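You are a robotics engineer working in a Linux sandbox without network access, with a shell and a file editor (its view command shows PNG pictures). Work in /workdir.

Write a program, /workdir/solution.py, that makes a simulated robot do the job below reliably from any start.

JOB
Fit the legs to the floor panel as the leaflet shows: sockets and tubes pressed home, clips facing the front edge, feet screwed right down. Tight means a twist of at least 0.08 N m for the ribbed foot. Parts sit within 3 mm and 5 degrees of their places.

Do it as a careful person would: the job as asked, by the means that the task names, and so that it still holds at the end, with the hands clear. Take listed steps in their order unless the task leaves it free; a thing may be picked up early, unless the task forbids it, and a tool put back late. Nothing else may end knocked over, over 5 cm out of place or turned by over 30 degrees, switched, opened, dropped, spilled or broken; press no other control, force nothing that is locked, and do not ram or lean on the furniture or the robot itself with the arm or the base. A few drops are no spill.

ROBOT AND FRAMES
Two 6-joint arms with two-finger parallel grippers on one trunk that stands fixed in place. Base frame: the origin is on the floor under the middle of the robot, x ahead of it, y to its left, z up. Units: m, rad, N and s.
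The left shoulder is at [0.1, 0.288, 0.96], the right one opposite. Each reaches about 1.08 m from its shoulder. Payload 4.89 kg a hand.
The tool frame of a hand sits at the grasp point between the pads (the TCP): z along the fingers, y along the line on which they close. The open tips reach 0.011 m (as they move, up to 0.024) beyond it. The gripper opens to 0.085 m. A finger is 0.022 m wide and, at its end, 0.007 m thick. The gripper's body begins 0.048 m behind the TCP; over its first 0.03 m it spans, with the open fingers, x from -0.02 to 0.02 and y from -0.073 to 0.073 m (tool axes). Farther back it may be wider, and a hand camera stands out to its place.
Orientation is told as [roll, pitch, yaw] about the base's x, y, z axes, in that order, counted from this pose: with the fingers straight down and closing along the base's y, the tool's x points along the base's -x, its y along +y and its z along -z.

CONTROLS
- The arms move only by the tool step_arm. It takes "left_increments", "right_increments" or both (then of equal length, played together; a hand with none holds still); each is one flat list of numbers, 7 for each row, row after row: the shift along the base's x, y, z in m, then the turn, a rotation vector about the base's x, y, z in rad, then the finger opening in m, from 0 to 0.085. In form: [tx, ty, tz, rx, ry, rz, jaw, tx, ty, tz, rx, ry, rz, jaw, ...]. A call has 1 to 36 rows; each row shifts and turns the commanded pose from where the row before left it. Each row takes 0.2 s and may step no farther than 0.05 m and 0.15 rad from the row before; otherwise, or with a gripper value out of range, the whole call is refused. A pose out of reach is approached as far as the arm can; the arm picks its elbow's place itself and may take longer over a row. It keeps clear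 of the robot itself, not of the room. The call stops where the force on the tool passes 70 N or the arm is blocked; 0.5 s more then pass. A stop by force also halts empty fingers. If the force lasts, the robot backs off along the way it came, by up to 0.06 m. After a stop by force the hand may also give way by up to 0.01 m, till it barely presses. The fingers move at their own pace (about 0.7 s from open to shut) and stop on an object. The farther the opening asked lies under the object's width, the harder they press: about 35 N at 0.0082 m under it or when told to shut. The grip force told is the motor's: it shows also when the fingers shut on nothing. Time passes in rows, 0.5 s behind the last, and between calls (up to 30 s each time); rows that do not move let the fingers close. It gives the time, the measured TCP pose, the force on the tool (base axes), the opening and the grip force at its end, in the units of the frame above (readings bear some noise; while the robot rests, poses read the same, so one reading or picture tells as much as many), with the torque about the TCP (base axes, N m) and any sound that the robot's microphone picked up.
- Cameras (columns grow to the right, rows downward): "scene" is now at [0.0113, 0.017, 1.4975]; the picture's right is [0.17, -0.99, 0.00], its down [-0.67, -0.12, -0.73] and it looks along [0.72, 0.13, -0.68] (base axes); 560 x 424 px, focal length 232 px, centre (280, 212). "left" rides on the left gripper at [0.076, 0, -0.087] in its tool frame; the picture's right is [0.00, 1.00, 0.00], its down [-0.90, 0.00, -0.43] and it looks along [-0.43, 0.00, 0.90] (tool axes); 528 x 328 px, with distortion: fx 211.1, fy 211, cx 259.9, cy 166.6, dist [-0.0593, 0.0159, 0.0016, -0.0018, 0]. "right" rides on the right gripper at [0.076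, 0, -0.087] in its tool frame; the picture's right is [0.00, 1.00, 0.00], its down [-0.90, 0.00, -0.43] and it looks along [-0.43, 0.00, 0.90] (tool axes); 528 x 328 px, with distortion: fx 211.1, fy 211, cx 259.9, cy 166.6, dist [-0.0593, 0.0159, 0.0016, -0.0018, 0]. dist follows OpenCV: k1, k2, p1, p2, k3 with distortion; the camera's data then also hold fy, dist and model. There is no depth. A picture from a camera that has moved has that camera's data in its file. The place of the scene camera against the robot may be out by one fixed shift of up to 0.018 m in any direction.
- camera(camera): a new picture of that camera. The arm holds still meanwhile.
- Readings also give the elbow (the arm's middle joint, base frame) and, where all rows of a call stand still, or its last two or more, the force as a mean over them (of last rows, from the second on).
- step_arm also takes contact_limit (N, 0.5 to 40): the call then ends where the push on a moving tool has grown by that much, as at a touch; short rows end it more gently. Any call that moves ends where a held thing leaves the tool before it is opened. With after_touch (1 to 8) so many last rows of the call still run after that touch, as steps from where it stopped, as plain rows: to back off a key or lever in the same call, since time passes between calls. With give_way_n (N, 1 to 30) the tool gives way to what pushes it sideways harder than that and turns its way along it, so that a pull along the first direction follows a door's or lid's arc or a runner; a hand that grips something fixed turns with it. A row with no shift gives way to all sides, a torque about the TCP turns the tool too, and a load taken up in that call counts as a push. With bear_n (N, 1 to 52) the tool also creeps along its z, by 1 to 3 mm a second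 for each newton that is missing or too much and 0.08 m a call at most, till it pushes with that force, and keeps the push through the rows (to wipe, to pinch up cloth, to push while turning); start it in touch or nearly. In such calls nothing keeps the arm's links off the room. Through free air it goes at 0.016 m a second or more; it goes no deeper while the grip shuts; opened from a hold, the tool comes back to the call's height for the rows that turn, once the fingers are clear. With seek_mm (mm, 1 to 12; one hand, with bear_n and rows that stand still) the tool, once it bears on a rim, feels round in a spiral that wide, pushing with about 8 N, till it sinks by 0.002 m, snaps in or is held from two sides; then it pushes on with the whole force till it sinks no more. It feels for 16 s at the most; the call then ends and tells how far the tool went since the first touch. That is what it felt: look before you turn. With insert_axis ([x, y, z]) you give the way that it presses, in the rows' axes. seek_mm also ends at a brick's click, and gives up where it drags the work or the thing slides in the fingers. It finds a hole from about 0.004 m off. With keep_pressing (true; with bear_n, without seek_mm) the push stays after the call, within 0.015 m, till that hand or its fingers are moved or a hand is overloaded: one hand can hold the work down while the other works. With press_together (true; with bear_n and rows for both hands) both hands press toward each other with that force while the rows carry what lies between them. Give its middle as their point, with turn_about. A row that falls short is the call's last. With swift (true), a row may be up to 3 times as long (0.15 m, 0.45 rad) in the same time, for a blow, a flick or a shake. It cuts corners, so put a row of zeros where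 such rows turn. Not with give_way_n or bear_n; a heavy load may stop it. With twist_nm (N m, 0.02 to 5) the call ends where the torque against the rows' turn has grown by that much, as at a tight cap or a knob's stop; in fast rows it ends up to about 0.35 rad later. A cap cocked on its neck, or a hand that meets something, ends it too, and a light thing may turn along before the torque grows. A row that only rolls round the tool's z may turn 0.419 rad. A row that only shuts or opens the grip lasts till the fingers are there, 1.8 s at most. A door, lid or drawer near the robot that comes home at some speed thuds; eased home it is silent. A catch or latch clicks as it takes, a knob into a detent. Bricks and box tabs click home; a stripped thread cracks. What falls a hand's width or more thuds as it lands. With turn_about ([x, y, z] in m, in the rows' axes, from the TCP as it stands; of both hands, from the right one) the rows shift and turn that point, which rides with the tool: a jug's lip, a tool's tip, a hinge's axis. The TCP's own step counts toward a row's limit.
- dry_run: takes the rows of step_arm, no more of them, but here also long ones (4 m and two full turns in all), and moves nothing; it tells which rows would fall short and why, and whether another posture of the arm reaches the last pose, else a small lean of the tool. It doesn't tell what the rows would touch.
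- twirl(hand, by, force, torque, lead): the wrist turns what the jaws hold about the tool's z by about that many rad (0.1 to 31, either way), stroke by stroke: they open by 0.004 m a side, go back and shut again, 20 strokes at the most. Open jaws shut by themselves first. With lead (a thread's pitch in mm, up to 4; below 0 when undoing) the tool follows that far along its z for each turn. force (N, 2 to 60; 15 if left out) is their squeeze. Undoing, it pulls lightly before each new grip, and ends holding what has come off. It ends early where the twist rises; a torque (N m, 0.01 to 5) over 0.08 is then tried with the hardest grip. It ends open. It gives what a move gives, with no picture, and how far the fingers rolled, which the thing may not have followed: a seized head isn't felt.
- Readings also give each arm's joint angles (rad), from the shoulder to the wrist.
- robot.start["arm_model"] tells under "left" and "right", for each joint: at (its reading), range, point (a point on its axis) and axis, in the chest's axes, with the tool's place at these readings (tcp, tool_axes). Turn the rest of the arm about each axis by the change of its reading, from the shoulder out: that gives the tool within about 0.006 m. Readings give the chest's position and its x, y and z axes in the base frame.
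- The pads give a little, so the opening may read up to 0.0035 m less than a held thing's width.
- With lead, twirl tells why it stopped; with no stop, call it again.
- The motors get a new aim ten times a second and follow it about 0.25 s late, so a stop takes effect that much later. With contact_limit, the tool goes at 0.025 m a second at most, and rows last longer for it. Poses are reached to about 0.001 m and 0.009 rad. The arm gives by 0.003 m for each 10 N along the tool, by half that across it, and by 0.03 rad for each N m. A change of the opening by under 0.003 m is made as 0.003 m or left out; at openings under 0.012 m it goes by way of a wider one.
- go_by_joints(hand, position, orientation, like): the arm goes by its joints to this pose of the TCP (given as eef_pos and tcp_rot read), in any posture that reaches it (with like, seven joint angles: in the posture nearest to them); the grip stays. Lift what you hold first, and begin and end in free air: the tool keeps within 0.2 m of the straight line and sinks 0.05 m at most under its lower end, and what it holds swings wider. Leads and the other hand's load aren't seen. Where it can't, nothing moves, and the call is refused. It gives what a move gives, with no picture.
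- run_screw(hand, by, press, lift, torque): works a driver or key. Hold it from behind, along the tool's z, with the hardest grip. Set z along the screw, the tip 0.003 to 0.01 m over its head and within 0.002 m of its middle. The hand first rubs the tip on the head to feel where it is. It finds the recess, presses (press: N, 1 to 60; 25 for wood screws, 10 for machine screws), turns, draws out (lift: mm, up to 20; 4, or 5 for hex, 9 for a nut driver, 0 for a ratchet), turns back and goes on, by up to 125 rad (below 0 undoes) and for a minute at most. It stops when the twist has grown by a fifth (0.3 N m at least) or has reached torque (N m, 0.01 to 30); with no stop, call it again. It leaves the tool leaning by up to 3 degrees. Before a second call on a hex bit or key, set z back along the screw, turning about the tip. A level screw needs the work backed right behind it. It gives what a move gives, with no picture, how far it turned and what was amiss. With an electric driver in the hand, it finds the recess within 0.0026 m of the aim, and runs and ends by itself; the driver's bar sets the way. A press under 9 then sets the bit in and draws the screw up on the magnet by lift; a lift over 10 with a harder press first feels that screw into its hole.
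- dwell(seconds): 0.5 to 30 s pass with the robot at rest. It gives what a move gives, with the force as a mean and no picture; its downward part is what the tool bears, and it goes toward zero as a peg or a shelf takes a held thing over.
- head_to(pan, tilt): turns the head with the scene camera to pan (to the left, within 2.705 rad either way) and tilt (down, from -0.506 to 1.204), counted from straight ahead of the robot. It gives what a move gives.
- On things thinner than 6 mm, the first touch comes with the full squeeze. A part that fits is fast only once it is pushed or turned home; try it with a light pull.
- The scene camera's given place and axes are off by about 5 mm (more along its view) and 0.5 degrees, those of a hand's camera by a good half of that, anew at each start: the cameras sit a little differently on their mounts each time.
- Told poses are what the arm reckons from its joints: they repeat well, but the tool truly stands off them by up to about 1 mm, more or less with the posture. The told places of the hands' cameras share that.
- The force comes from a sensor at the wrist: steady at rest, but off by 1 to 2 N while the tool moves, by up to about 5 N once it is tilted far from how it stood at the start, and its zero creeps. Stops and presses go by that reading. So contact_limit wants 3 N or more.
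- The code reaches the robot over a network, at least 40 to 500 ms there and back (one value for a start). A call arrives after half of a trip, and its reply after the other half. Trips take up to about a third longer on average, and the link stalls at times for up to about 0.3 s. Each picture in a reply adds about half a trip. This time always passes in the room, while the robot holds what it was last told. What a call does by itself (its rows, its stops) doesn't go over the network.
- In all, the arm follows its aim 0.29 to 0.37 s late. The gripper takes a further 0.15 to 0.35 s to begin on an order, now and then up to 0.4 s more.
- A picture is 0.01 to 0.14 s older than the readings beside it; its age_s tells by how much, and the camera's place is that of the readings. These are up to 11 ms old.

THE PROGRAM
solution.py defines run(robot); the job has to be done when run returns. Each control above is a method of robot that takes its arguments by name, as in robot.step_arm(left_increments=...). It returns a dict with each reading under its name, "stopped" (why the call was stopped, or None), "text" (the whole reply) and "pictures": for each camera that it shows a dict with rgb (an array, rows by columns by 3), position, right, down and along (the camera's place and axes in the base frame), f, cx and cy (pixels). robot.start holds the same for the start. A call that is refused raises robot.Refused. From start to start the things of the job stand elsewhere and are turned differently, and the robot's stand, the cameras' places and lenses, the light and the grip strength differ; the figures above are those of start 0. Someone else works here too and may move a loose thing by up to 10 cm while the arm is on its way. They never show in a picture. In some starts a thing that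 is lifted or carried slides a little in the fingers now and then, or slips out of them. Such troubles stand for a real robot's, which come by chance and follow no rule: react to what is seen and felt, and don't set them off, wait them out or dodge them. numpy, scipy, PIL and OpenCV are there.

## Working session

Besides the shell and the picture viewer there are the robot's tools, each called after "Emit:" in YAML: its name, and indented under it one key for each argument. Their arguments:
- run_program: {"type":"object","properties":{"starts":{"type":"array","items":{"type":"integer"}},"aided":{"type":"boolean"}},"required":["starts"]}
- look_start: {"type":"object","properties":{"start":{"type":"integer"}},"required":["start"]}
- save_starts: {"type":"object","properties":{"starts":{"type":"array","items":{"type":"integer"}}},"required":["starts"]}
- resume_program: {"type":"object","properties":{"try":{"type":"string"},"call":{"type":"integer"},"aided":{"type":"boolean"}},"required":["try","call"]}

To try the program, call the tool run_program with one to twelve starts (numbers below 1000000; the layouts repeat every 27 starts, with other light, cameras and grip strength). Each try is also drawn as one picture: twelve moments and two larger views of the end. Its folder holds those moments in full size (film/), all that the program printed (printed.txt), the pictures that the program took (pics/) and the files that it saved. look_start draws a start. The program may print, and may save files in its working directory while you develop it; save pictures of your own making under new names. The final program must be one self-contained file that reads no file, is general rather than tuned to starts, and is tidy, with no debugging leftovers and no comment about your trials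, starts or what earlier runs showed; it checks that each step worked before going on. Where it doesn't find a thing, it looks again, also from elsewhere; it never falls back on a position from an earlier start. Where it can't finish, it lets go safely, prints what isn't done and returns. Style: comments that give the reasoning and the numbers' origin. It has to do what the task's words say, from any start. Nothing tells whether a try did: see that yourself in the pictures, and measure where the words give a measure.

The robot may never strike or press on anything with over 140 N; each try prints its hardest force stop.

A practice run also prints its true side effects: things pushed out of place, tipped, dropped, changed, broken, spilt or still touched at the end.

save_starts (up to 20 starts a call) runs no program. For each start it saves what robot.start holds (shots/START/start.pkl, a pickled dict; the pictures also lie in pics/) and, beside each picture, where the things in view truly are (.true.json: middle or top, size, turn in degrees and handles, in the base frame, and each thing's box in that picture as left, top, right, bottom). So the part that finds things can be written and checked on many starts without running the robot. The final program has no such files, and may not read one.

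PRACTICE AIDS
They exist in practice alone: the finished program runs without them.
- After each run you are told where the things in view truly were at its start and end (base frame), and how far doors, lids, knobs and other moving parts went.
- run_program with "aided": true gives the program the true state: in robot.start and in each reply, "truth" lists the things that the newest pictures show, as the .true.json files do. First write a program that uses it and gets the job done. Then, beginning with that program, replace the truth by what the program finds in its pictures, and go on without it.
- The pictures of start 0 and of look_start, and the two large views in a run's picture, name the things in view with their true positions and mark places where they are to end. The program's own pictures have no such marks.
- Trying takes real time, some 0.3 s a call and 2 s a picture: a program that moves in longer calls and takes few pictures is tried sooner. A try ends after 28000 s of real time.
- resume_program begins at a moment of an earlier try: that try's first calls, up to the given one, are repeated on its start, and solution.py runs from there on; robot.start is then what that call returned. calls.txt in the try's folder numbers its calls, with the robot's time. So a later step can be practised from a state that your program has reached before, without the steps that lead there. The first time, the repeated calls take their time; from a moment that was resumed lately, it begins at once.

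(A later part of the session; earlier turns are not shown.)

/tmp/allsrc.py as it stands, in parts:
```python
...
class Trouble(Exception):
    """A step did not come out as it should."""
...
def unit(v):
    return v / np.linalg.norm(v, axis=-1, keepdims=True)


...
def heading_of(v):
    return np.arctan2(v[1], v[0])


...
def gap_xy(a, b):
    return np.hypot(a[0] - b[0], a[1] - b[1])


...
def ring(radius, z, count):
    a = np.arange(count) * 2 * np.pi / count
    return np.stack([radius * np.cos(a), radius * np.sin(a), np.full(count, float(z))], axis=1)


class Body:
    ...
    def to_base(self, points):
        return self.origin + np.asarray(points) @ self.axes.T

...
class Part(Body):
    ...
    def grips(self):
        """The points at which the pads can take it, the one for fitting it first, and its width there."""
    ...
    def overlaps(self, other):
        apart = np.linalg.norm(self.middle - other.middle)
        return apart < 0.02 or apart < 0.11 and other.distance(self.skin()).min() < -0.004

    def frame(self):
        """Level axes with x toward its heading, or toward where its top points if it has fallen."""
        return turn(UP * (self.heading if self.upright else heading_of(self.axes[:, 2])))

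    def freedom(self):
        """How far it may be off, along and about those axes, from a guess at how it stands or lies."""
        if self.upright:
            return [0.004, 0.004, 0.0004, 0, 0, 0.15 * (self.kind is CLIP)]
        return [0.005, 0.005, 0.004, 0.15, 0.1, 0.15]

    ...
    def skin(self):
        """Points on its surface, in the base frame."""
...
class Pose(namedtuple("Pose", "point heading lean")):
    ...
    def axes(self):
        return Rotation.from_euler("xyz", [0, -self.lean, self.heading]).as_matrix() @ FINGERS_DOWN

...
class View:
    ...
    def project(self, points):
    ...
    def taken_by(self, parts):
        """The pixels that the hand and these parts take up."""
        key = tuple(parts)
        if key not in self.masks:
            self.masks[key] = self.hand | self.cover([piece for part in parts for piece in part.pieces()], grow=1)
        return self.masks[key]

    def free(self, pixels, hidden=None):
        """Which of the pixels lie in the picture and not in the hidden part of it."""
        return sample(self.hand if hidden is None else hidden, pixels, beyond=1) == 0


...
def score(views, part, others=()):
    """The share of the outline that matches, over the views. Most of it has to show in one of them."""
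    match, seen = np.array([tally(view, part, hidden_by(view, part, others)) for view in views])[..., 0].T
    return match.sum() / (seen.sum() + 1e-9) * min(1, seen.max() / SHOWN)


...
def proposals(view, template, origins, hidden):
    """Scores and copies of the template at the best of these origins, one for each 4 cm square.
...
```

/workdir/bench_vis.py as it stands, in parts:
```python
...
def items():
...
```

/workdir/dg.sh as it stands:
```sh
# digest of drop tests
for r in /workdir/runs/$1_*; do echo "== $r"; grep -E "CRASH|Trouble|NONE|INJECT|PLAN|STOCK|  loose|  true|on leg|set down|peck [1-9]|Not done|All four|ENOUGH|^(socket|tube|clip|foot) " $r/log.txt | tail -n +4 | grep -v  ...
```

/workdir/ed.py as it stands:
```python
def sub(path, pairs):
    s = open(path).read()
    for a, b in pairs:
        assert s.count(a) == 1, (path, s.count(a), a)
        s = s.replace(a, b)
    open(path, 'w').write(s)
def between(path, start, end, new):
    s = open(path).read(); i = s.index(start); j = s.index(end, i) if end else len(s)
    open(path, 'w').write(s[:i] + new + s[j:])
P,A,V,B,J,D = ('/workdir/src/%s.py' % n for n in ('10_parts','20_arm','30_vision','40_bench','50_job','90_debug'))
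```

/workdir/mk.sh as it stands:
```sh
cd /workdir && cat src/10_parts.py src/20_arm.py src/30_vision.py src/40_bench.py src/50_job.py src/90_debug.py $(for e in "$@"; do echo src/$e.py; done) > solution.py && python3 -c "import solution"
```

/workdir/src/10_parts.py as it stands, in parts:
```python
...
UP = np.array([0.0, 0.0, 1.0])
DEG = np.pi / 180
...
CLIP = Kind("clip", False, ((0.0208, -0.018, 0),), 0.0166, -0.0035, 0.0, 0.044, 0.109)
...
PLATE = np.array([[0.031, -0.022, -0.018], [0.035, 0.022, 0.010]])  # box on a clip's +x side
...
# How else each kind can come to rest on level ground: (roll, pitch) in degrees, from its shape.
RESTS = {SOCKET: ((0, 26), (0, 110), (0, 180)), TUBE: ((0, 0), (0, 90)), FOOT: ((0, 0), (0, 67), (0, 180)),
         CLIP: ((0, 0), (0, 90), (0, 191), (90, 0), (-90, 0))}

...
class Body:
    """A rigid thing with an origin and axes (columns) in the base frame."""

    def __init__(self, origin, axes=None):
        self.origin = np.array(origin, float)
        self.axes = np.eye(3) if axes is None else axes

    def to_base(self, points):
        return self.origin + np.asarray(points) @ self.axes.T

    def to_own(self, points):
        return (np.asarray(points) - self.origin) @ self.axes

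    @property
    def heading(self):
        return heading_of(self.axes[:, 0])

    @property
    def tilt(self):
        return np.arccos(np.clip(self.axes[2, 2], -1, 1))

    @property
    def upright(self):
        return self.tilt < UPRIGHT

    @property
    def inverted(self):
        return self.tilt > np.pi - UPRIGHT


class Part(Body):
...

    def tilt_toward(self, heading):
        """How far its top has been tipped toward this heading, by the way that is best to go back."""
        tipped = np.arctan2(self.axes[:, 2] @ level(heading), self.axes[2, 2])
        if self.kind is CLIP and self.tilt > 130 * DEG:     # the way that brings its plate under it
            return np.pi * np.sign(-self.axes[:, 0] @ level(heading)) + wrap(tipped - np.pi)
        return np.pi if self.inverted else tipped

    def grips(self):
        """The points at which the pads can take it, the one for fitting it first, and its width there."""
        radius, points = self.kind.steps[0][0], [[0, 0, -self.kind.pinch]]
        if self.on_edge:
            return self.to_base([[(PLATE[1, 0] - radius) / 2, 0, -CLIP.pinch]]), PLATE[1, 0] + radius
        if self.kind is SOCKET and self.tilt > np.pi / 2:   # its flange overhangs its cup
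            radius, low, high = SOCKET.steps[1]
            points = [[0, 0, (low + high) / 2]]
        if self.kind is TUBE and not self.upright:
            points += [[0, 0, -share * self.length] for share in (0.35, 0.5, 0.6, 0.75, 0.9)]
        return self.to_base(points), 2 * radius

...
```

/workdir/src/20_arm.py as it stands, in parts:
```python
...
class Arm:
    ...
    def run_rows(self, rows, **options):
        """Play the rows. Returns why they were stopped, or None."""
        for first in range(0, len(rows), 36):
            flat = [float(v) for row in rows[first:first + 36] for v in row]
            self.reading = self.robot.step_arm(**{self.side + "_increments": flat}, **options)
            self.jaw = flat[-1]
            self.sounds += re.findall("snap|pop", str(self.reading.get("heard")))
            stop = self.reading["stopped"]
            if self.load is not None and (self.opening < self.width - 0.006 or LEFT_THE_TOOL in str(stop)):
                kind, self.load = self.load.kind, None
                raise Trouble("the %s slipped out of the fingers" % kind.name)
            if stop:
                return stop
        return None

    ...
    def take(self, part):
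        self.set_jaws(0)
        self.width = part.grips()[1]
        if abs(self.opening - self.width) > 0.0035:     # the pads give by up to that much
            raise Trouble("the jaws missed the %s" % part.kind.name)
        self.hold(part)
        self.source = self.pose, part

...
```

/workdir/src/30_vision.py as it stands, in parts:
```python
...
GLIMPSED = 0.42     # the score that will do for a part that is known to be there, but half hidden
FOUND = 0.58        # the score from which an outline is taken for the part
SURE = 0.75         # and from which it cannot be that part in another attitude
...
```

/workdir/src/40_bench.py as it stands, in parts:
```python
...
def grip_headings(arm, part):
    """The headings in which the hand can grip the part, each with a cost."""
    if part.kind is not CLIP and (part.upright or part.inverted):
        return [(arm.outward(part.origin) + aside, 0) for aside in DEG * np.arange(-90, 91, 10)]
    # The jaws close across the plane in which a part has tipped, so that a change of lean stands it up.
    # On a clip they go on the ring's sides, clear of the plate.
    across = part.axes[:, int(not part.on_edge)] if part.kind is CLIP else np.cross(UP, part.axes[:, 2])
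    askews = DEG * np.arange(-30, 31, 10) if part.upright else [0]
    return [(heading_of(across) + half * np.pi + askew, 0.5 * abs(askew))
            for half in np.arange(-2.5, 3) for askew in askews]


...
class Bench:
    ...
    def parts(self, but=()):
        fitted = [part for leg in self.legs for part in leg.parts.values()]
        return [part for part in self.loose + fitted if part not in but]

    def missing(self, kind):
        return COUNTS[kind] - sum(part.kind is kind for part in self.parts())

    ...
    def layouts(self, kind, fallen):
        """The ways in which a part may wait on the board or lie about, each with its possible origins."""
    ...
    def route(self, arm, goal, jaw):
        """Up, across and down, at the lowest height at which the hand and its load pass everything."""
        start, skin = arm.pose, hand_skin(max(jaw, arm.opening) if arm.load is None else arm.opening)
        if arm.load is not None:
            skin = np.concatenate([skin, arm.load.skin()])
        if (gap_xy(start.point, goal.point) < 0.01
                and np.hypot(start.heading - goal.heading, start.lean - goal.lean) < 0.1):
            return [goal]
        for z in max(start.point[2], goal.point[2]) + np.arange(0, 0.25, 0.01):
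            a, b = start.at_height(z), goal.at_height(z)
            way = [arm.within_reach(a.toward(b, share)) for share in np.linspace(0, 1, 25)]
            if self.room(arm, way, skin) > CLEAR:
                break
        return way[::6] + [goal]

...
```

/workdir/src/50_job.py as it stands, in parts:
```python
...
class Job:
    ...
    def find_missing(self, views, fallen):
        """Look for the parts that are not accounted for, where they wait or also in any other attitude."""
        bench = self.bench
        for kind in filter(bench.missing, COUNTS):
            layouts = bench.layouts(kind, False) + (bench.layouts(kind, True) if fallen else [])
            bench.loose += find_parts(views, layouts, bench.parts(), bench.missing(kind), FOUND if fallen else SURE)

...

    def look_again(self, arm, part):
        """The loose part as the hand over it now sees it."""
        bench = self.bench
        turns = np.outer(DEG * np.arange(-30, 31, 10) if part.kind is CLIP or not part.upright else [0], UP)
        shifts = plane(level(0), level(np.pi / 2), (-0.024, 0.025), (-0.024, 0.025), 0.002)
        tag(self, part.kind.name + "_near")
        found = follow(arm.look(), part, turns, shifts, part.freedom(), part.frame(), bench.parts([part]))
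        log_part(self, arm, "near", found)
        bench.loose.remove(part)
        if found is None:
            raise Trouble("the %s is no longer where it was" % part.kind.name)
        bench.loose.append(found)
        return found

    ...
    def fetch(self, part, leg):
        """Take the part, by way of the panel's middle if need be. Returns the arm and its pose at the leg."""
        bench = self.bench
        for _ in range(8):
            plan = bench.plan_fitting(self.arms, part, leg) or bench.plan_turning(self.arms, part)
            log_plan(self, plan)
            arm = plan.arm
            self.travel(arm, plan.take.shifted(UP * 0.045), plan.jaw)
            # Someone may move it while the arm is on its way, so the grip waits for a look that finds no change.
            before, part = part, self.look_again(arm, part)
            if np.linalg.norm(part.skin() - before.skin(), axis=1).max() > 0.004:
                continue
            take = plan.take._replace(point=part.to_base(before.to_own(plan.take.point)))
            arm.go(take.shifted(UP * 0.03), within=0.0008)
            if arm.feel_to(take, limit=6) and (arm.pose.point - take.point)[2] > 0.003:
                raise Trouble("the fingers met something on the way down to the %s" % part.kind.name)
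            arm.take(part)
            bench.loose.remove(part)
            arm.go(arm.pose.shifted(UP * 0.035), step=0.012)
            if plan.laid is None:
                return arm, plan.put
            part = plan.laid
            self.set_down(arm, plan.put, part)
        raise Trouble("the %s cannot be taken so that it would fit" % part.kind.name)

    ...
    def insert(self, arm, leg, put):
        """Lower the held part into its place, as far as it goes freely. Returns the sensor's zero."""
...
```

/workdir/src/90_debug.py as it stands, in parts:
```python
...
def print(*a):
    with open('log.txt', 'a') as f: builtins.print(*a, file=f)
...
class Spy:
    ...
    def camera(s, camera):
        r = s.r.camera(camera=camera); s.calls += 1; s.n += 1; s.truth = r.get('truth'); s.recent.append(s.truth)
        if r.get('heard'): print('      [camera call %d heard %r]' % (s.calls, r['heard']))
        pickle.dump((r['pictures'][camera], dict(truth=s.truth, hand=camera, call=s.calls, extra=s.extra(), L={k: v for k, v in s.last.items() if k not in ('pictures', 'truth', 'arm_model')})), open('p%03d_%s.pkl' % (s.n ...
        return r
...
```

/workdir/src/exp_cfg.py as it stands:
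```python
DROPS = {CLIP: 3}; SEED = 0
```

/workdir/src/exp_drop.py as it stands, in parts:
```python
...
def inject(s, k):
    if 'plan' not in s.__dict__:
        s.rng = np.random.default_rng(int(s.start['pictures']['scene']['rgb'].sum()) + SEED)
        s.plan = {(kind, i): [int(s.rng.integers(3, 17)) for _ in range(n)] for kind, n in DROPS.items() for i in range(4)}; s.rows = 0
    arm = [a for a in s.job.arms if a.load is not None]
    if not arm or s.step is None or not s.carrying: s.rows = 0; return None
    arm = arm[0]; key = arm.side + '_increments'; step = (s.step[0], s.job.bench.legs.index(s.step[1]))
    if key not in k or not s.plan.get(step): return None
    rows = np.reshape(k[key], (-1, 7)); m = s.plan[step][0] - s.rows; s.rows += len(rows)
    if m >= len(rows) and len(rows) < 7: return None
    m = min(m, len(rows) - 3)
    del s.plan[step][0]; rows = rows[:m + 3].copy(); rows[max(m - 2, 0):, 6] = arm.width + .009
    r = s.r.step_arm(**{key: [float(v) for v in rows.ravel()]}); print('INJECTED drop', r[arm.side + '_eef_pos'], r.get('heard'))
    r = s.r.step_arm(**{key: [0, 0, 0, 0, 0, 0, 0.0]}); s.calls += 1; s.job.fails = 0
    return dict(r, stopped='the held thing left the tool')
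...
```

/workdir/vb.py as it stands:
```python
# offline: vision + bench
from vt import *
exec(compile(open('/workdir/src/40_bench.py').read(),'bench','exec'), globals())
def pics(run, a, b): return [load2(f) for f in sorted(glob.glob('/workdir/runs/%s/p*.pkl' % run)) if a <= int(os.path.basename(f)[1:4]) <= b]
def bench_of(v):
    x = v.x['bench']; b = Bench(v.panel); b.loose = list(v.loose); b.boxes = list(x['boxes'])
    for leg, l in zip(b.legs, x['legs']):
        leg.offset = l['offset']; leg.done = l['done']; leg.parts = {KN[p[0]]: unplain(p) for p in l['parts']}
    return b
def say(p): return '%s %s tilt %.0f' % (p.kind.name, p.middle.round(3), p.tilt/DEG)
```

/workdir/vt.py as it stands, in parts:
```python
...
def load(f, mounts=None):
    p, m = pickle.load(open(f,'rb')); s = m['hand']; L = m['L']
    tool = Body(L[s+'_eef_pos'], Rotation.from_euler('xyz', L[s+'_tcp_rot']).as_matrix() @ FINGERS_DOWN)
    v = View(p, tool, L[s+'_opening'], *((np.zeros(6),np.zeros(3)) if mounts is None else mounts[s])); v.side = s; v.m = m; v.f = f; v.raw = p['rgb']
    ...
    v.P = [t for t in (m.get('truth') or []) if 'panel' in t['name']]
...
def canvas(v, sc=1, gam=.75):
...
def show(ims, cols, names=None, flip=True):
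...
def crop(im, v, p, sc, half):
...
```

```bash
cd /workdir && ./py - <<'EOF'
from ed import *
sub(B,[("        return way[::6] + [goal]","        return way[::2] + [goal]"),
("""    across = part.axes[:, int(not part.on_edge)] if part.kind is CLIP else np.cross(UP, part.axes[:, 2])
    askews = DEG * np.arange(-30, 31, 10) if part.upright else [0]
    return [(heading_of(across) + half * np.pi + askew, 0.5 * abs(askew))
""","""    askews = DEG * np.arange(-30, 31, 10) if part.upright else [0]
    return [(heading_of(part.across) + half * np.pi + askew, 0.5 * abs(askew))
"""),
("""    # The jaws close across the plane in which a part has tipped, so that a change of lean stands it up.
    # On a clip they go on the ring's sides, clear of the plate.
""","")])
between(P,"    @property\n    def on_edge","    def tilt_toward",'''    @property
    def across(self):
        """The line on which the jaws close: clear of a standing clip's plate, and otherwise across the
        plane in which the part has tipped, so that a change of lean stands it up."""
        return self.axes[:, 1] if self.upright or self.inverted else unit(np.cross(UP, self.axes[:, 2]))

''')
sub(P,[("""        if self.on_edge:
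            return self.to_base([[(PLATE[1, 0] - radius) / 2, 0, -CLIP.pinch]]), PLATE[1, 0] + radius
""","""        if self.kind is CLIP and not self.upright:  # its plate may come between the pads as well
            reach = (self.skin() - self.origin) @ self.across
            return self.to_base(points) + self.across * (reach.min() + reach.max()) / 2, np.ptp(reach)
""")])
sub(A,[("""        self.width = part.grips()[1]
        if abs(self.opening - self.width) > 0.0035:     # the pads give by up to that much
            raise Trouble("the jaws missed the %s" % part.kind.name)
""","""        self.width = self.opening
        # The pads give by up to 3.5 mm, and a clip may roll till they are on its ring.
        if not 2 * part.kind.steps[0][0] - 0.0035 < self.width < part.grips()[1] + 0.0035:
            raise Trouble("the jaws missed the %s" % part.kind.name)
"""),("self.opening < self.width - 0.006","self.opening < self.width - 0.005")])
sub(J,[("def look_again(self, arm, part):","def look_again(self, arm, part, least):"),
("part.freedom(), part.frame(), bench.parts([part]))","part.freedom(), part.frame(), bench.parts([part]), least)"),
("""        bench = self.bench
        for _ in range(8):
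            plan = bench""","""        bench, least = self.bench, FOUND if part.upright else GLIMPSED
        for _ in range(8):
            plan = bench"""),
("self.look_again(arm, part)","self.look_again(arm, part, least)"),
("""            part = plan.laid
""","""            part, least = plan.laid, SURE   # it may tip over when it is let go
""")])
EOF
echo 'DROPS = {SOCKET: 1, TUBE: 1}; SEED = 0' > src/exp_cfg.py; sed -i 's/s.rng.integers(3, 17)/s.rng.integers(3, 20)/' src/exp_drop.py; sh mk.sh exp_drop exp_cfg && echo ok
```

```text
ok
```

Emit:
run_program:
  starts: [2,15,10,11]
  aided: true

```text
start 2: the program ran to its end; ended at 1118 s after 381 calls; force stops 0; side effects: none; picture: runs/045_start2/film.png
truly, at the start (base frame, m): plinth clip middle [0.896, 0.57, 0.766], turned -46.0 degrees; plinth clip middle [0.914, -0.194, 0.766], turned 84.0 degrees; leg socket middle [0.727, 0.432, 0.771], turned -90.0 degrees; leg tube middle [0.915, 0.41, 0.804], turned -90.0 degrees; ribbed foot middle [0.82, 0.432, 0.778], turned -90.0 degrees; leg socket middle [0.727, 0.527, 0.771], turned -90.0 degrees; leg tube middle [0.915, 0.475, 0.804], turned -90.0 degrees; ribbed foot middle [0.82, 0.527, 0.778], turned -90.0 degrees; leg socket middle [0.727, -0.092, 0.771], turned -90.0 degrees; leg tube middle [0.915, -0.07, 0.804], turned -90.0 degrees; ribbed foot middle [0.82, -0.092, 0.778], turned -90.0 degrees; leg socket middle [0.727, -0.187, 0.771], turned -90.0 degrees; leg tube middle [0.915, -0.135, 0.804], turned -90.0 degrees; ribbed foot middle [0.82, -0.187, 0.778], turned -90.0 degrees; unit floor panel middle [0.82, 0.17, 0.761], turned -90.0 degrees; leg kit board middle [0.815, 0.17, 0.758], turned -90.0 degrees
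truly, at the end (base frame, m): plinth clip middle [0.896, 0.57, 0.766], turned -46.0 degrees; plinth clip middle [0.914, -0.194, 0.766], turned 84.0 degrees; leg socket middle [0.889, 0.305, 0.778], turned -104.0 degrees; leg tube middle [0.915, 0.41, 0.804], turned -90.0 degrees; ribbed foot middle [0.82, 0.432, 0.778], turned -90.0 degrees; leg socket middle [0.749, 0.305, 0.778], turned -103.0 degrees; leg tube middle [0.915, 0.475, 0.804], turned -90.0 degrees; ribbed foot middle [0.82, 0.527, 0.778], turned -90.0 degrees; leg socket middle [0.89, 0.035, 0.778], turned -80.0 degrees; leg tube middle [0.983, -0.026, 0.756], turned -172.0 degrees; ribbed foot middle [0.82, -0.092, 0.778], turned -90.0 degrees; leg socket middle [0.75, 0.035, 0.778], turned -141.0 degrees; leg tube middle [0.915, -0.135, 0.804], turned -90.0 degrees; ribbed foot middle [0.82, -0.187, 0.778], turned -90.0 degrees; unit floor panel middle [0.82, 0.17, 0.761], turned -90.0 degrees; leg kit board middle [0.815, 0.17, 0.758], turned -90.0 degrees

start 15: the program ran to its end; ended at 1795 s after 647 calls; force stops 0; side effects: none; picture: runs/045_start15/film.png
truly, at the start (base frame, m): plinth clip middle [0.913, 0.598, 0.766], turned -90.0 degrees; plinth clip middle [0.913, -0.158, 0.766], turned -90.0 degrees; leg socket middle [0.727, 0.482, 0.771], turned -90.0 degrees; leg tube middle [0.915, 0.46, 0.804], turned -90.0 degrees; ribbed foot middle [0.82, 0.482, 0.778], turned -90.0 degrees; leg socket middle [0.727, 0.577, 0.771], turned -90.0 degrees; leg tube middle [0.915, 0.525, 0.804], turned -90.0 degrees; ribbed foot middle [0.82, 0.577, 0.778], turned -90.0 degrees; leg socket middle [0.727, -0.042, 0.771], turned -90.0 degrees; leg tube middle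 [0.915, -0.02, 0.804], turned -90.0 degrees; ribbed foot middle [0.82, -0.042, 0.778], turned -90.0 degrees; leg socket middle [0.727, -0.137, 0.771], turned -90.0 degrees; leg tube middle [0.915, -0.085, 0.804], turned -90.0 degrees; ribbed foot middle [0.82, -0.137, 0.778], turned -90.0 degrees
truly, at the end (base frame, m): plinth clip middle [0.913, 0.598, 0.766], turned -90.0 degrees; plinth clip middle [0.913, -0.158, 0.766], turned -90.0 degrees; leg socket middle [0.889, 0.356, 0.778], turned -100.0 degrees; leg tube middle [0.855, 0.437, 0.776], turned 102.0 degrees; ribbed foot middle [0.82, 0.482, 0.778], turned -90.0 degrees; leg socket middle [0.749, 0.086, 0.778], turned -129.0 degrees; leg tube middle [0.889, 0.356, 0.827], turned -101.0 degrees; ribbed foot middle [0.82, 0.577, 0.778], turned -90.0 degrees; leg socket middle [0.889, 0.086, 0.778], turned -84.0 degrees; leg tube middle [0.889, 0.086, 0.827], turned -77.0 degrees; ribbed foot middle [0.82, -0.042, 0.778], turned -90.0 degrees; leg socket middle [0.749, 0.356, 0.778], turned -57.0 degrees; leg tube middle [0.749, 0.086, 0.827], turned -90.0 degrees; ribbed foot middle [0.82, -0.137, 0.778], turned -90.0 degrees; unit floor panel middle [0.819, 0.221, 0.761], turned -90.0 degrees; leg kit board middle [0.815, 0.22, 0.758], turned -90.0 degrees

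start 10: the program ran to its end; ended at 1585 s after 592 calls; force stops 0; side effects: none; picture: runs/045_start10/film.png
truly, at the start (base frame, m): plinth clip middle [0.913, 0.548, 0.766], turned -90.0 degrees; plinth clip middle [0.913, -0.208, 0.766], turned -90.0 degrees; leg socket middle [0.727, 0.432, 0.771], turned -90.0 degrees; leg tube middle [0.915, 0.41, 0.804], turned -90.0 degrees; ribbed foot middle [0.82, 0.432, 0.778], turned -90.0 degrees; leg socket middle [0.727, 0.527, 0.771], turned -90.0 degrees; leg tube middle [0.915, 0.475, 0.804], turned -90.0 degrees; ribbed foot middle [0.82, 0.527, 0.778], turned -90.0 degrees; leg socket middle [0.727, -0.092, 0.771], turned -90.0 degrees; leg tube middle [0.915, -0.07, 0.804], turned -90.0 degrees; ribbed foot middle [0.82, -0.092, 0.778], turned -90.0 degrees; leg socket middle [0.727, -0.187, 0.771], turned -90.0 degrees; leg tube middle [0.915, -0.135, 0.804], turned -90.0 degrees; ribbed foot middle [0.82, -0.187, 0.778], turned -90.0 degrees
truly, at the end (base frame, m): plinth clip middle [0.913, 0.548, 0.766], turned -90.0 degrees; plinth clip middle [0.913, -0.208, 0.766], turned -90.0 degrees; leg socket middle [0.889, 0.305, 0.778], turned 48.0 degrees; leg tube middle [0.889, 0.305, 0.827], turned -116.0 degrees; ribbed foot middle [0.82, 0.432, 0.778], turned -90.0 degrees; leg socket middle [0.749, 0.305, 0.778], turned -103.0 degrees; leg tube middle [0.749, 0.305, 0.827], turned -108.0 degrees; ribbed foot middle [0.82, 0.527, 0.778], turned -90.0 degrees; leg socket middle [0.889, 0.035, 0.778], turned 42.0 degrees; leg tube middle [0.889, 0.035, 0.827], turned -137.0 degrees; ribbed foot middle [0.821, -0.093, 0.778], turned -89.0 degrees; leg socket middle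 [0.749, 0.035, 0.778], turned -142.0 degrees; leg tube middle [0.749, 0.035, 0.827], turned 42.0 degrees; ribbed foot middle [0.82, -0.187, 0.778], turned -90.0 degrees; unit floor panel middle [0.819, 0.17, 0.761], turned -90.0 degrees; leg kit board middle [0.815, 0.17, 0.758], turned -90.0 degrees

start 11: the program ran to its end; ended at 1432 s after 570 calls; force stops 0; side effects: none; picture: runs/045_start11/film.png
truly, at the start (base frame, m): plinth clip middle [0.913, 0.548, 0.766], turned -90.0 degrees; plinth clip middle [0.913, -0.208, 0.766], turned -90.0 degrees; leg socket middle [0.727, 0.432, 0.771], turned -90.0 degrees; leg tube middle [0.915, 0.41, 0.804], turned -90.0 degrees; ribbed foot middle [0.82, 0.432, 0.778], turned -90.0 degrees; leg socket middle [0.727, 0.527, 0.771], turned -90.0 degrees; leg tube middle [0.915, 0.475, 0.804], turned -90.0 degrees; ribbed foot middle [0.82, 0.527, 0.778], turned -90.0 degrees; leg socket middle [0.727, -0.092, 0.771], turned -90.0 degrees; leg tube middle [0.915, -0.07, 0.804], turned -90.0 degrees; ribbed foot middle [0.82, -0.092, 0.778], turned -90.0 degrees; leg socket middle [0.727, -0.187, 0.771], turned -90.0 degrees; leg tube middle [0.915, -0.135, 0.804], turned -90.0 degrees; ribbed foot middle [0.82, -0.187, 0.778], turned -90.0 degrees; unit floor panel middle [0.82, 0.17, 0.761], turned -90.0 degrees; leg kit board middle [0.815, 0.17, 0.758], turned -90.0 degrees
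truly, at the end (base frame, m): plinth clip middle [0.913, 0.548, 0.766], turned -90.0 degrees; plinth clip middle [0.913, -0.208, 0.766], turned -90.0 degrees; leg socket middle [0.89, 0.304, 0.778], turned -9.0 degrees; leg tube middle [0.89, 0.304, 0.827], turned 57.0 degrees; ribbed foot middle [0.822, 0.432, 0.778], turned -97.0 degrees; leg socket middle [0.75, 0.305, 0.778], turned 166.0 degrees; leg tube middle [0.776, 0.414, 0.768], turned -169.0 degrees; ribbed foot middle [0.82, 0.527, 0.778], turned -90.0 degrees; leg socket middle [0.89, 0.034, 0.778], turned -141.0 degrees; leg tube middle [0.89, 0.034, 0.827], turned -80.0 degrees; ribbed foot middle [0.821, -0.093, 0.778], turned -90.0 degrees; leg socket middle [0.75, 0.035, 0.778], turned -81.0 degrees; leg tube middle [0.75, 0.035, 0.827], turned -82.0 degrees; ribbed foot middle [0.82, -0.187, 0.778], turned -90.0 degrees; unit floor panel middle [0.82, 0.17, 0.761], turned -90.0 degrees; leg kit board middle [0.815, 0.17, 0.758], turned -90.0 degrees
```

```bash
cd /workdir && sh dg.sh 045 | grep -vE "^(socket|tube|clip|foot) "
```

```text
== /workdir/runs/045_start10
INJECTED drop [0.8724, 0.011, 0.8752] None
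 STOCK p022 missing [] [0.7] 
 loose socket [ 0.814 -0.031 0.771] err [ 0.8 -0.2 -12.5] tilt 176.7/6
 PLAN left cost 1.3 jaw 0.066 take [ 0.814 -0.031 0.777] h59 l-35 put [0.825 0.173 0.799] h-138 l35 laid 110 
 PLAN right cost 0.9 jaw 0.078 take [ 0.814 -0.031 0.774] h-88 l-30 put [0.822 0.165 0.798] h98 l33 laid 110 
 240.1 r set down -0.4 
 PLAN left cost 1.4 jaw 0.078 take [0.822 0.165 0.798] h98 l-50 put [0.823 0.171 0.785] h-138 l34 laid 26 
 p025 near [0.24 0.56 1. ] NONE
Trouble: the socket is no longer where it was
 STOCK p031 missing [] [0.86] 
 loose socket [0.822 0.199 0.789] err [ 1.6 -0.1 -0.4] tilt 26.0/26
 PLAN left cost 1.3 jaw 0.062 take [0.824 0.203 0.798] h57 l-20 put [0.891 0.035 0.787] h-15 l6 
INJECTED drop [0.9027, 0.3039, 0.875] None
 STOCK p040 missing [] [0.65] 
 loose socket [0.858 0.329 0.791] err [-2.4 -6.1 2.5] tilt 112.2/0
 PLAN left cost 2.6 jaw 0.078 take [0.853 0.327 0.793] h-156 l25 put [0.821 0.172 0.785] h82 l-61 laid 26 
 p041 near [0.31 0.37 1. ] NONE
Trouble: the socket is no longer where it was
 STOCK p047 missing [] [0.68] 
 loose socket [0.857 0.329 0.791] err [-3. -6. 2.5] tilt 115.0/0
 PLAN left cost -0.6 jaw 0.078 take [0.852 0.328 0.793] h17 l-20 put [0.826 0.172 0.8 ] h-158 l-20 laid 115 
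 PLAN left cost -0.8 jaw 0.078 take [0.852 0.332 0.795] h-143 l-5 put [0.826 0.17 0.798] h2 l-19 laid 110 
 547.5 l set down -3.5 
 PLAN left cost 1.3 jaw 0.078 take [0.826 0.17 0.798] h2 l35 put [0.822 0.172 0.785] h62 l-49 laid 26 
 p050 near [0.18 0.38 1. ] NONE
Trouble: the socket is no longer where it was
 STOCK p056 missing [] [0.89] 
 loose socket [0.821 0.169 0.789] err [ 1.1 -0.5 -0. ] tilt 26.6/26
 PLAN left cost 1.2 jaw 0.062 take [0.826 0.168 0.798] h-6 l-21 put [0.891 0.305 0.787] h2 l6 
INJECTED drop [0.762, 0.04, 0.8748] None
 STOCK p065 missing [] [0.86] 
 loose socket [ 0.753 -0.034 0.771] err [ 0.7 -0.3 0.4] tilt 23.4/25
 PLAN right cost 1.4 jaw 0.062 take [ 0.752 -0.038 0.781] h81 l23 put [0.751 0.035 0.787] h23 l0 
INJECTED drop [0.76, 0.3231, 0.8752] None
 STOCK p074 missing [] [0.81] 
INJECTED drop [0.9076, -0.0457, 0.9588] None
 STOCK p083 missing [] [0.95] 
INJECTED drop [0.9049, 0.3664, 0.9595] None
 STOCK p092 missing [] [0.97] 
INJECTED drop [0.75, 0.0344, 0.9592] thud
 STOCK p101 missing [] [0.71] 
 loose tube [ 0.77 -0.072 0.768] err [ 0.7 -0.4 -0.1] tilt 90.5/90
 PLAN left cost 0.1 jaw 0.052 take [ 0.772 -0.03 0.768] h87 l0 put [0.863 0.171 0.787] h2 l0 laid 90 
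 PLAN left cost -0.0 jaw 0.052 take [ 0.758 -0.051 0.769] h88 l-10 put [0.863 0.171 0.789] h2 l-10 laid 92 
 PLAN right cost 1.1 jaw 0.038 take [ 0.773 -0.031 0.774] h79 l25 put [0.861 0.182 0.803] h18 l25 laid 97 
 PLAN left cost -0.1 jaw 0.052 take [ 0.773 -0.028 0.764] h87 l0 put [0.863 0.171 0.792] h2 l0 laid 93 
Trouble: no hand can get at the tube where it lies
 STOCK p111 missing [] [0.71] 
 loose tube [ 0.77 -0.073 0.768] err [ 0.7 -0.5 -0.4] tilt 90.1/90
 PLAN left cost 0.6 jaw 0.040 take [ 0.772 -0.031 0.768] h87 l0 put [0.863 0.171 0.787] h2 l0 laid 90 
 PLAN left cost 0.1 jaw 0.052 take [ 0.772 -0.03 0.767] h88 l0 put [0.863 0.171 0.786] h2 l0 laid 90 
 PLAN left cost 0.9 jaw 0.038 take [ 0.758 -0.05 0.772] h88 l-10 put [0.863 0.171 0.795] h2 l-10 laid 92 
 PLAN left cost 0.1 jaw 0.052 take [ 0.759 -0.034 0.768] h87 l-10 put [0.863 0.171 0.788] h2 l-10 laid 91 
 PLAN left cost 0.1 jaw 0.052 take [ 0.759 -0.05 0.769] h87 l-15 put [0.847 0.171 0.795] h2 l-15 laid 97 
 PLAN left cost -0.1 jaw 0.052 take [ 0.758 -0.033 0.776] h88 l5 put [0.863 0.171 0.797] h2 l5 laid 97 
 PLAN left cost 0.0 jaw 0.052 take [ 0.759 -0.035 0.772] h88 l-10 put [0.863 0.171 0.793] h2 l-10 laid 95 
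 PLAN left cost 0.0 jaw 0.052 take [ 0.759 -0.033 0.767] h88 l-10 put [0.863 0.171 0.789] h2 l-10 laid 92 
Trouble: the tube cannot be taken so that it would fit
 STOCK p125 missing [] [0.7] 
 loose tube [ 0.77 -0.072 0.768] err [ 0.8 -0.5 -0.4] tilt 90.5/90
 PLAN left cost 0.2 jaw 0.052 take [ 0.772 -0.031 0.768] h87 l0 put [0.863 0.171 0.787] h2 l0 laid 91 
 PLAN right cost 0.7 jaw 0.040 take [ 0.773 -0.032 0.769] h88 l25 put [0.861 0.183 0.788] h18 l25 laid 87 
 PLAN right cost 4.5 jaw 0.052 take [ 0.773 -0.029 0.766] h87 l20 put [0.821 0.17 0.781] h158 l-64 laid 0 
 1438.4 r set down 3.9 
INJECTED drop [0.8889, 0.4467, 0.9592] None
 STOCK p137 missing [] [0.95] 
ENOUGH
== /workdir/runs/045_start11
INJECTED drop [0.8428, -0.0098, 0.8745] None
 STOCK p022 missing [] [0.83] 
 loose socket [ 0.775 -0.074 0.772] err [-0.2 -0. -1. ] tilt 29.2/29
 PLAN left cost 1.4 jaw 0.062 take [ 0.77 -0.074 0.781] h-1 l35 put [0.89 0.035 0.786] h-15 l6 
INJECTED drop [0.872, 0.3272, 0.8746] None
 STOCK p031 missing ['socket'] [0.54] 
 STOCK p037 missing [] [0.78] 
 loose socket [0.806 0.378 0.777] err [ 0.5 -0.7 -1.2] tilt 16.3/17
 PLAN left cost 1.2 jaw 0.062 take [0.807 0.376 0.786] h-88 l-16 put [0.89 0.305 0.786] h2 l0 
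INJECTED drop [0.7365, -0.1295, 0.874] None
 STOCK p046 missing [] [0.9] 
INJECTED drop [0.7617, 0.305, 0.8739] None
 STOCK p055 missing [] [0.79] 
 loose socket [0.752 0.373 0.77 ] err [ 0.1 -0.5 -0.6] tilt 25.3/25
 PLAN left cost 1.4 jaw 0.062 take [0.752 0.378 0.779] h96 l-25 put [0.75 0.305 0.786] h1 l0 
INJECTED drop [0.8992, -0.0106, 0.9582] thud
 STOCK p064 missing [] [0.87] 
INJECTED drop [0.8893, 0.3046, 0.9578] None
 STOCK p073 missing [] [0.89] 
 loose tube [0.914 0.389 0.777] err [ 4. -1.5 -6.7] tilt 97.9/93
 PLAN left cost -0.9 jaw 0.052 take [0.911 0.379 0.779] h-106 l-20 put [0.831 0.17 0.794] h2 l-20 laid 98 
 PLAN left cost -0.9 jaw 0.052 take [0.911 0.392 0.776] h-102 l-10 put [0.805 0.17 0.786] h2 l-10 laid 91 
 PLAN left cost -0.9 jaw 0.052 take [0.908 0.378 0.776] h-102 l-10 put [0.831 0.17 0.787] h2 l-10 laid 88 
 864.8 l set down -2.8 
 PLAN left cost 2.0 jaw 0.052 take [0.787 0.169 0.788] h2 l35 put [0.82 0.17 0.856] h62 l-53 laid 0 
 p077 near [0.45 0.6 1. ] NONE
Trouble: the tube is no longer where it was
 STOCK p083 missing [] [0.89] 
 loose tube [0.823 0.171 0.785] err [-0.2 -0. -0.1] tilt 90.1/90
 PLAN left cost 2.1 jaw 0.052 take [0.789 0.17 0.787] h2 l35 put [0.821 0.172 0.856] h62 l-55 laid 0 
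 939.4 l set down 0.2 
INJECTED drop [0.8322, -0.0508, 0.9573] thud
 STOCK p093 missing [] [0.92] 
INJECTED drop [0.752, 0.3045, 0.9577] thud
 STOCK p102 missing ['tube'] [0.53] 
 STOCK p108 missing [] [0.65] 
 loose tube [0.776 0.414 0.767] err [ 0.4 0.3 -1.2] tilt 89.8/90
Trouble: no hand can get at the tube where it lies
 STOCK p114 missing [] [0.66] 
 loose tube [0.776 0.414 0.767] err [ 0.4 0.1 -1.2] tilt 89.7/90
Trouble: no hand can get at the tube where it lies
 STOCK p120 missing ['tube'] [0.52] 
 STOCK p126 missing [] [0.63] 
 loose tube [0.777 0.414 0.767] err [ 0.5 0.2 -1.3] tilt 89.8/90
Trouble: no hand can get at the tube where it lies
 STOCK p132 missing ['tube'] [0.52] 
 STOCK p138 missing [] [0.64] 
 loose tube [0.776 0.414 0.767] err [ 0.4 0.2 -1.1] tilt 89.7/90
Trouble: no hand can get at the tube where it lies
ENOUGH
== /workdir/runs/045_start15
INJECTED drop [0.7983, 0.01, 0.8745] None
 STOCK p022 missing [] [0.87 0.69] 
INJECTED drop [0.8008, 0.4278, 0.8738] None
 STOCK p031 missing [] [0.71 0.78] 
INJECTED drop [0.7482, -0.0055, 0.8744] None
 STOCK p040 missing [] [0.7 0.59] 
 loose socket [ 0.736 -0.084 0.783] err [1.4 0.5 0.3] tilt 15.7/0
 PLAN right cost 0.8 jaw 0.062 take [ 0.738 -0.081 0.792] h64 l-16 put [0.751 0.084 0.787] h26 l0 
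Trouble: the right arm fell 10 mm short
 494.7 r set down -0.1 
 STOCK p048 missing [] [0.68 0.85] 
 loose socket [ 0.736 -0.086 0.774] err [ 0.4 -2. -8.6] tilt 168.9/0
 PLAN left cost 0.0 jaw 0.078 take [ 0.736 -0.085 0.779] h88 l20 put [0.824 0.223 0.798] h45 l-39 laid 110 
 PLAN left cost -0.1 jaw 0.078 take [ 0.736 -0.084 0.776] h-117 l-40 put [0.825 0.221 0.798] h-155 l30 laid 109 
 610.2 l set down -0.4 
 PLAN left cost 1.3 jaw 0.078 take [0.825 0.221 0.798] h24 l35 put [0.822 0.221 0.785] h65 l-48 laid 26 
 p051 near [0.07 0.33 1. ] NONE
Trouble: the socket is no longer where it was
 STOCK p057 missing ['socket'] [0.69 0.39] 
 STOCK p063 missing ['socket'] [0.72 0.39] 
Trouble: no socket is left to be seen
 STOCK p071 missing [] [0.84] 
 loose socket [0.721 0.286 0.789] err [ 0.8 -1. -0.2] tilt 25.9/26
 PLAN left cost 0.7 jaw 0.062 take [0.717 0.289 0.798] h-37 l26 put [0.75 0.354 0.787] h5 l0 
INJECTED drop [0.7413, 0.3266, 0.8733] None
 STOCK p078 missing [] [0.8] 
 loose socket [0.731 0.307 0.789] err [ 0.1 -1. -0.2] tilt 25.6/26
 PLAN left cost 0.8 jaw 0.062 take [0.728 0.31 0.798] h-37 l26 put [0.75 0.354 0.787] h5 l0 
INJECTED drop [0.9061, 0.006, 0.9592] None
 STOCK p087 missing [] [0.96] 
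INJECTED drop [0.905, 0.4159, 0.958] None
 STOCK p096 missing ['tube'] [0.5] 
 STOCK p102 missing ['tube'] [0.48] 
INJECTED drop [0.7482, 0.0836, 0.9582] thud
 STOCK p111 missing ['tube'] [0.82 0.52] 
 STOCK p117 missing ['tube'] [0.51] 
Trouble: no tube is left to be seen
 STOCK p125 missing ['tube'] [0.53] 
 STOCK p131 missing ['tube'] [0.5] 
Trouble: no tube is left to be seen
 STOCK p137 missing ['tube'] [0.5] 
 STOCK p143 missing ['tube'] [0.48] 
Trouble: no tube is left to be seen
 STOCK p149 missing ['tube'] [0.5] 
 STOCK p155 missing ['tube'] [0.48] 
Trouble: no tube is left to be seen
 STOCK p161 missing ['tube'] [0.45] 
 STOCK p167 missing ['tube'] [0.49] 
Trouble: no tube is left to be seen
ENOUGH
== /workdir/runs/045_start2
INJECTED drop [0.7995, -0.0396, 0.8756] None
 STOCK p022 missing [] [0.89] 
 PLAN left cost 1.3 jaw 0.062 take [ 0.737 -0.085 0.792] h-27 l5 put [0.891 0.035 0.787] h-15 l6 
INJECTED drop [0.7415, 0.4217, 0.8742] None
 STOCK p031 missing [] [0.88] 
INJECTED drop [0.7609, 0.0388, 0.8741] None
 STOCK p040 missing [] [0.87] 
 loose socket [ 0.75 -0.033 0.771] err [0.4 0. 0.4] tilt 24.3/25
 PLAN right cost 1.3 jaw 0.062 take [ 0.75 -0.037 0.78 ] h81 l24 put [0.751 0.035 0.787] h23 l0 
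INJECTED drop [0.7591, 0.3239, 0.8742] None
 STOCK p049 missing ['socket'] [0.54] 
 STOCK p055 missing ['socket'] [0.54] 
Trouble: no socket is left to be seen
 STOCK p061 missing ['socket'] [0.55] 
 STOCK p067 missing ['socket'] [0.53] 
Trouble: no socket is left to be seen
 STOCK p073 missing ['socket'] [0.54] 
 STOCK p079 missing ['socket'] [0.54] 
Trouble: no socket is left to be seen
 STOCK p085 missing [] [0.83] 
 PLAN left cost 0.7 jaw 0.062 take [0.747 0.401 0.793] h8 l-1 put [0.751 0.305 0.787] h1 l0 
INJECTED drop [0.9014, -0.0191, 0.9583] thud
 STOCK p094 missing [] [0.82] 
 loose tube [ 0.984 -0.025 0.755] err [ 0.9 0.6 -0.8] tilt 89.7/90
Trouble: no hand can get at the tube where it lies
 STOCK p100 missing [] [] 
 loose tube [ 0.984 -0.025 0.755] err [ 0.9 0.6 -0.8] tilt 89.7/90
Trouble: no hand can get at the tube where it lies
 STOCK p106 missing [] [] 
 loose tube [ 0.984 -0.025 0.755] err [ 0.9 0.6 -0.8] tilt 89.7/90
Trouble: no hand can get at the tube where it lies
 STOCK p112 missing [] [] 
 loose tube [ 0.984 -0.025 0.755] err [ 0.9 0.6 -0.8] tilt 89.7/90
Trouble: no hand can get at the tube where it lies
ENOUGH
```

```bash
cd /workdir && cat > cases.py <<'EOF'
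from vb import *
CASES = [('043_start12',70,CLIP),('043_start9',70,CLIP),('045_start10',22,SOCKET),('045_start10',40,SOCKET),('045_start11',31,SOCKET),('045_start15',40,SOCKET),
 ('045_start15',48,SOCKET),('045_start15',57,SOCKET),('045_start2',49,SOCKET),('045_start11',73,TUBE),('045_start11',102,TUBE),('045_start15',96,TUBE),('045_start10',101,TUBE),('045_start2',94,TUBE),('043_start1',69,CLIP)]
def case(run, n, kind):
    vs = pics(run, n-5, n); b = bench_of(vs[0]); b.loose = [p for p in b.loose if score(vs, p, b.parts([p])) > SURE]
    T = {tuple(t.t['centre']): t for v in vs for t in v.T if t.kind is kind}.values()
    T = [t for t in T if not any(p.kind is kind and np.linalg.norm(p.middle - t.t['centre']) < .015 for p in b.parts())]
    return vs, b, T
if __name__ == '__main__':
    ims=[]; names=[]
    for i,c in enumerate(CASES):
        vs,b,T = case(*c); print(i, c[:2], [(t.t['centre'], t.t['tilt']) for t in T], b.missing(c[2]))
        if not T: continue
        p = np.array(T[-1].t['centre'])
        v = max(vs, key=lambda v: v.free(v.project(p + ring(.03,0,8))).sum() + 3*unit(v.camera.origin-p)[2])
        ims.append(crop(canvas(v,2,.6),v,p,2,52)); names.append(str(i))
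    show(ims,5,names)
EOF
./py cases.py
```

```text
0 ('043_start12', 70) [([0.809, 0.367, 0.787], 90)] 1
1 ('043_start9', 70) [([0.864, 0.519, 0.77], 139)] 1
2 ('045_start10', 22) [([0.813, -0.031, 0.781], 6)] 1
3 ('045_start10', 40) [([0.86, 0.335, 0.788], 0)] 1
4 ('045_start11', 31) [([0.806, 0.379, 0.778], 17)] 1
5 ('045_start15', 40) [([0.727, 0.577, 0.771], 0), ([0.735, -0.084, 0.782], 0)] 2
6 ('045_start15', 48) [([0.727, 0.577, 0.771], 0), ([0.736, -0.084, 0.782], 0)] 2
7 ('045_start15', 57) [([0.727, 0.577, 0.771], 0), ([0.774, 0.238, 0.789], 26), ([0.769, 0.242, 0.789], 26), ([0.765, 0.246, 0.789], 26), ([0.752, 0.258, 0.789], 26), ([0.747, 0.263, 0.789], 26), ([0.742, 0.268, 0.789], 26)] 2
8 ('045_start2', 49) [([0.747, 0.401, 0.782], 0)] 1
9 ('045_start11', 73) [([0.91, 0.39, 0.784], 93)] 1
10 ('045_start11', 102) [([0.776, 0.414, 0.768], 90)] 1
11 ('045_start15', 96) [([0.855, 0.437, 0.776], 80)] 1
12 ('045_start10', 101) [([0.769, -0.072, 0.768], 90)] 1
13 ('045_start2', 94) [([0.983, -0.026, 0.756], 90)] 1
14 ('043_start1', 69) [([0.779, 0.118, 0.798], 90)] 1
```

View /tmp/m.png

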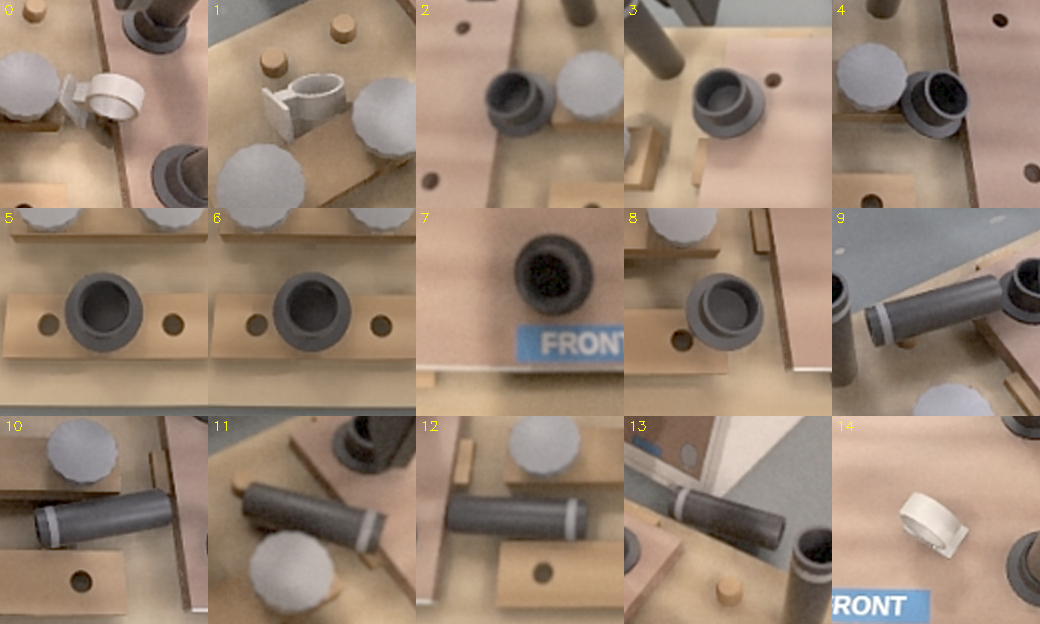

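```bash
cd /workdir && ./py - <<'EOF'
from ed import *
sub(P,[("RESTS = {SOCKET: ((0, 26), (0, 110), (0, 180)), TUBE: ((0, 0), (0, 90)), FOOT: ((0, 0), (0, 67), (0, 180)),\n         CLIP: ((0, 0), (0, 90), (0, 191), (90, 0), (-90, 0))}",
"RESTS = {SOCKET: ((0, 0), (0, 26), (0, 110), (0, 180)), TUBE: ((0, 0), (0, 90)),\n         FOOT: ((0, 0), (0, 67), (0, 180)), CLIP: ((0, 0), (0, 90), (0, 191), (90, 0), (-90, 0))}")])
EOF
cat > /tmp/g0.py <<'EOF'
import sys,time; sys.path.insert(0,'/workdir')
from cases import *
out={}
for i,c in enumerate(CASES):
    if i in (6,7): continue
    vs,b,T=case(*c); K=b.parts(); kind=c[2]; t=time.time()
    G=[(m,p.origin,p.axes,k) for k,v in enumerate(vs) for l in b.layouts(kind,False)+b.layouts(kind,True) for m,p in proposals(v,*l,v.taken_by(K)) if m>.3]
    out[i]=G; print(i,len(G),round(time.time()-t))
pickle.dump(out,open('/tmp/guesses.pkl','wb'))
EOF
./py /tmp/g0.py | tr '\n' ';'
cat > /tmp/g1.py <<'EOF'
import sys,time; sys.path.insert(0,'/workdir')
from cases import *
out=pickle.load(open('/tmp/guesses.pkl','rb'))
for i,G in out.items():
    vs,b,T=case(*CASES[i]); K=b.parts(); kind=CASES[i][2]; c=np.array(T[-1].t['centre'])
    G=[(m,Part(kind,o,a),k) for m,o,a,k in G]; G=sorted([g for g in G if not any(g[1].overlaps(o) for o in K)],key=lambda g:-g[0])
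    # spots by best single-view merit
    S=[]
    for m,p,k in G:
        if all(gap_xy(p.middle,q.middle)>.035 for _,q in S): S.append((m,p))
        if len(S)==6: break
    print(i,kind.name,' '.join('%.2f/%.0f'%(m,1000*gap_xy(p.middle,c)) for m,p in S))
EOF
./py /tmp/g1.py
```

```text
0 10161 103;1 13113 108;2 2933 28;3 3175 29;4 1775 20;5 2432 26;8 1619 22;9 414 5;10 283 5;11 652 6;12 594 6;13 340 4;14 11245 102;0 clip 0.68/11 0.65/241 0.63/185 0.63/212 0.63/47 0.62/211
1 clip 0.85/42 0.77/115 0.73/7 0.73/295 0.67/186 0.66/322
2 socket 0.89/1 0.61/39 0.60/558 0.59/169 0.56/181 0.55/505
3 socket 0.86/2 0.60/206 0.58/459 0.58/359 0.56/241 0.56/401
4 socket 0.80/5 0.64/441 0.57/418 0.55/146 0.53/411 0.53/515
5 socket 0.94/1 0.67/659 0.65/98 0.61/75 0.61/931 0.59/662
8 socket 0.91/0 0.69/462 0.57/420 0.55/135 0.55/358 0.50/447
9 tube 0.89/21 0.67/107 0.60/59 0.58/44 0.58/156 0.58/455
10 tube 0.58/31 0.58/273 0.56/67 0.53/41 0.52/476 0.50/48
11 tube 0.69/7 0.67/88 0.67/524 0.57/284 0.57/125 0.56/82
12 tube 0.78/0 0.68/291 0.68/549 0.60/269 0.58/573 0.58/38
13 tube 0.84/21 0.68/15 0.64/103 0.63/517 0.60/184 0.59/168
14 clip 0.88/5 0.76/294 0.62/213 0.62/229 0.61/243 0.61/202
```

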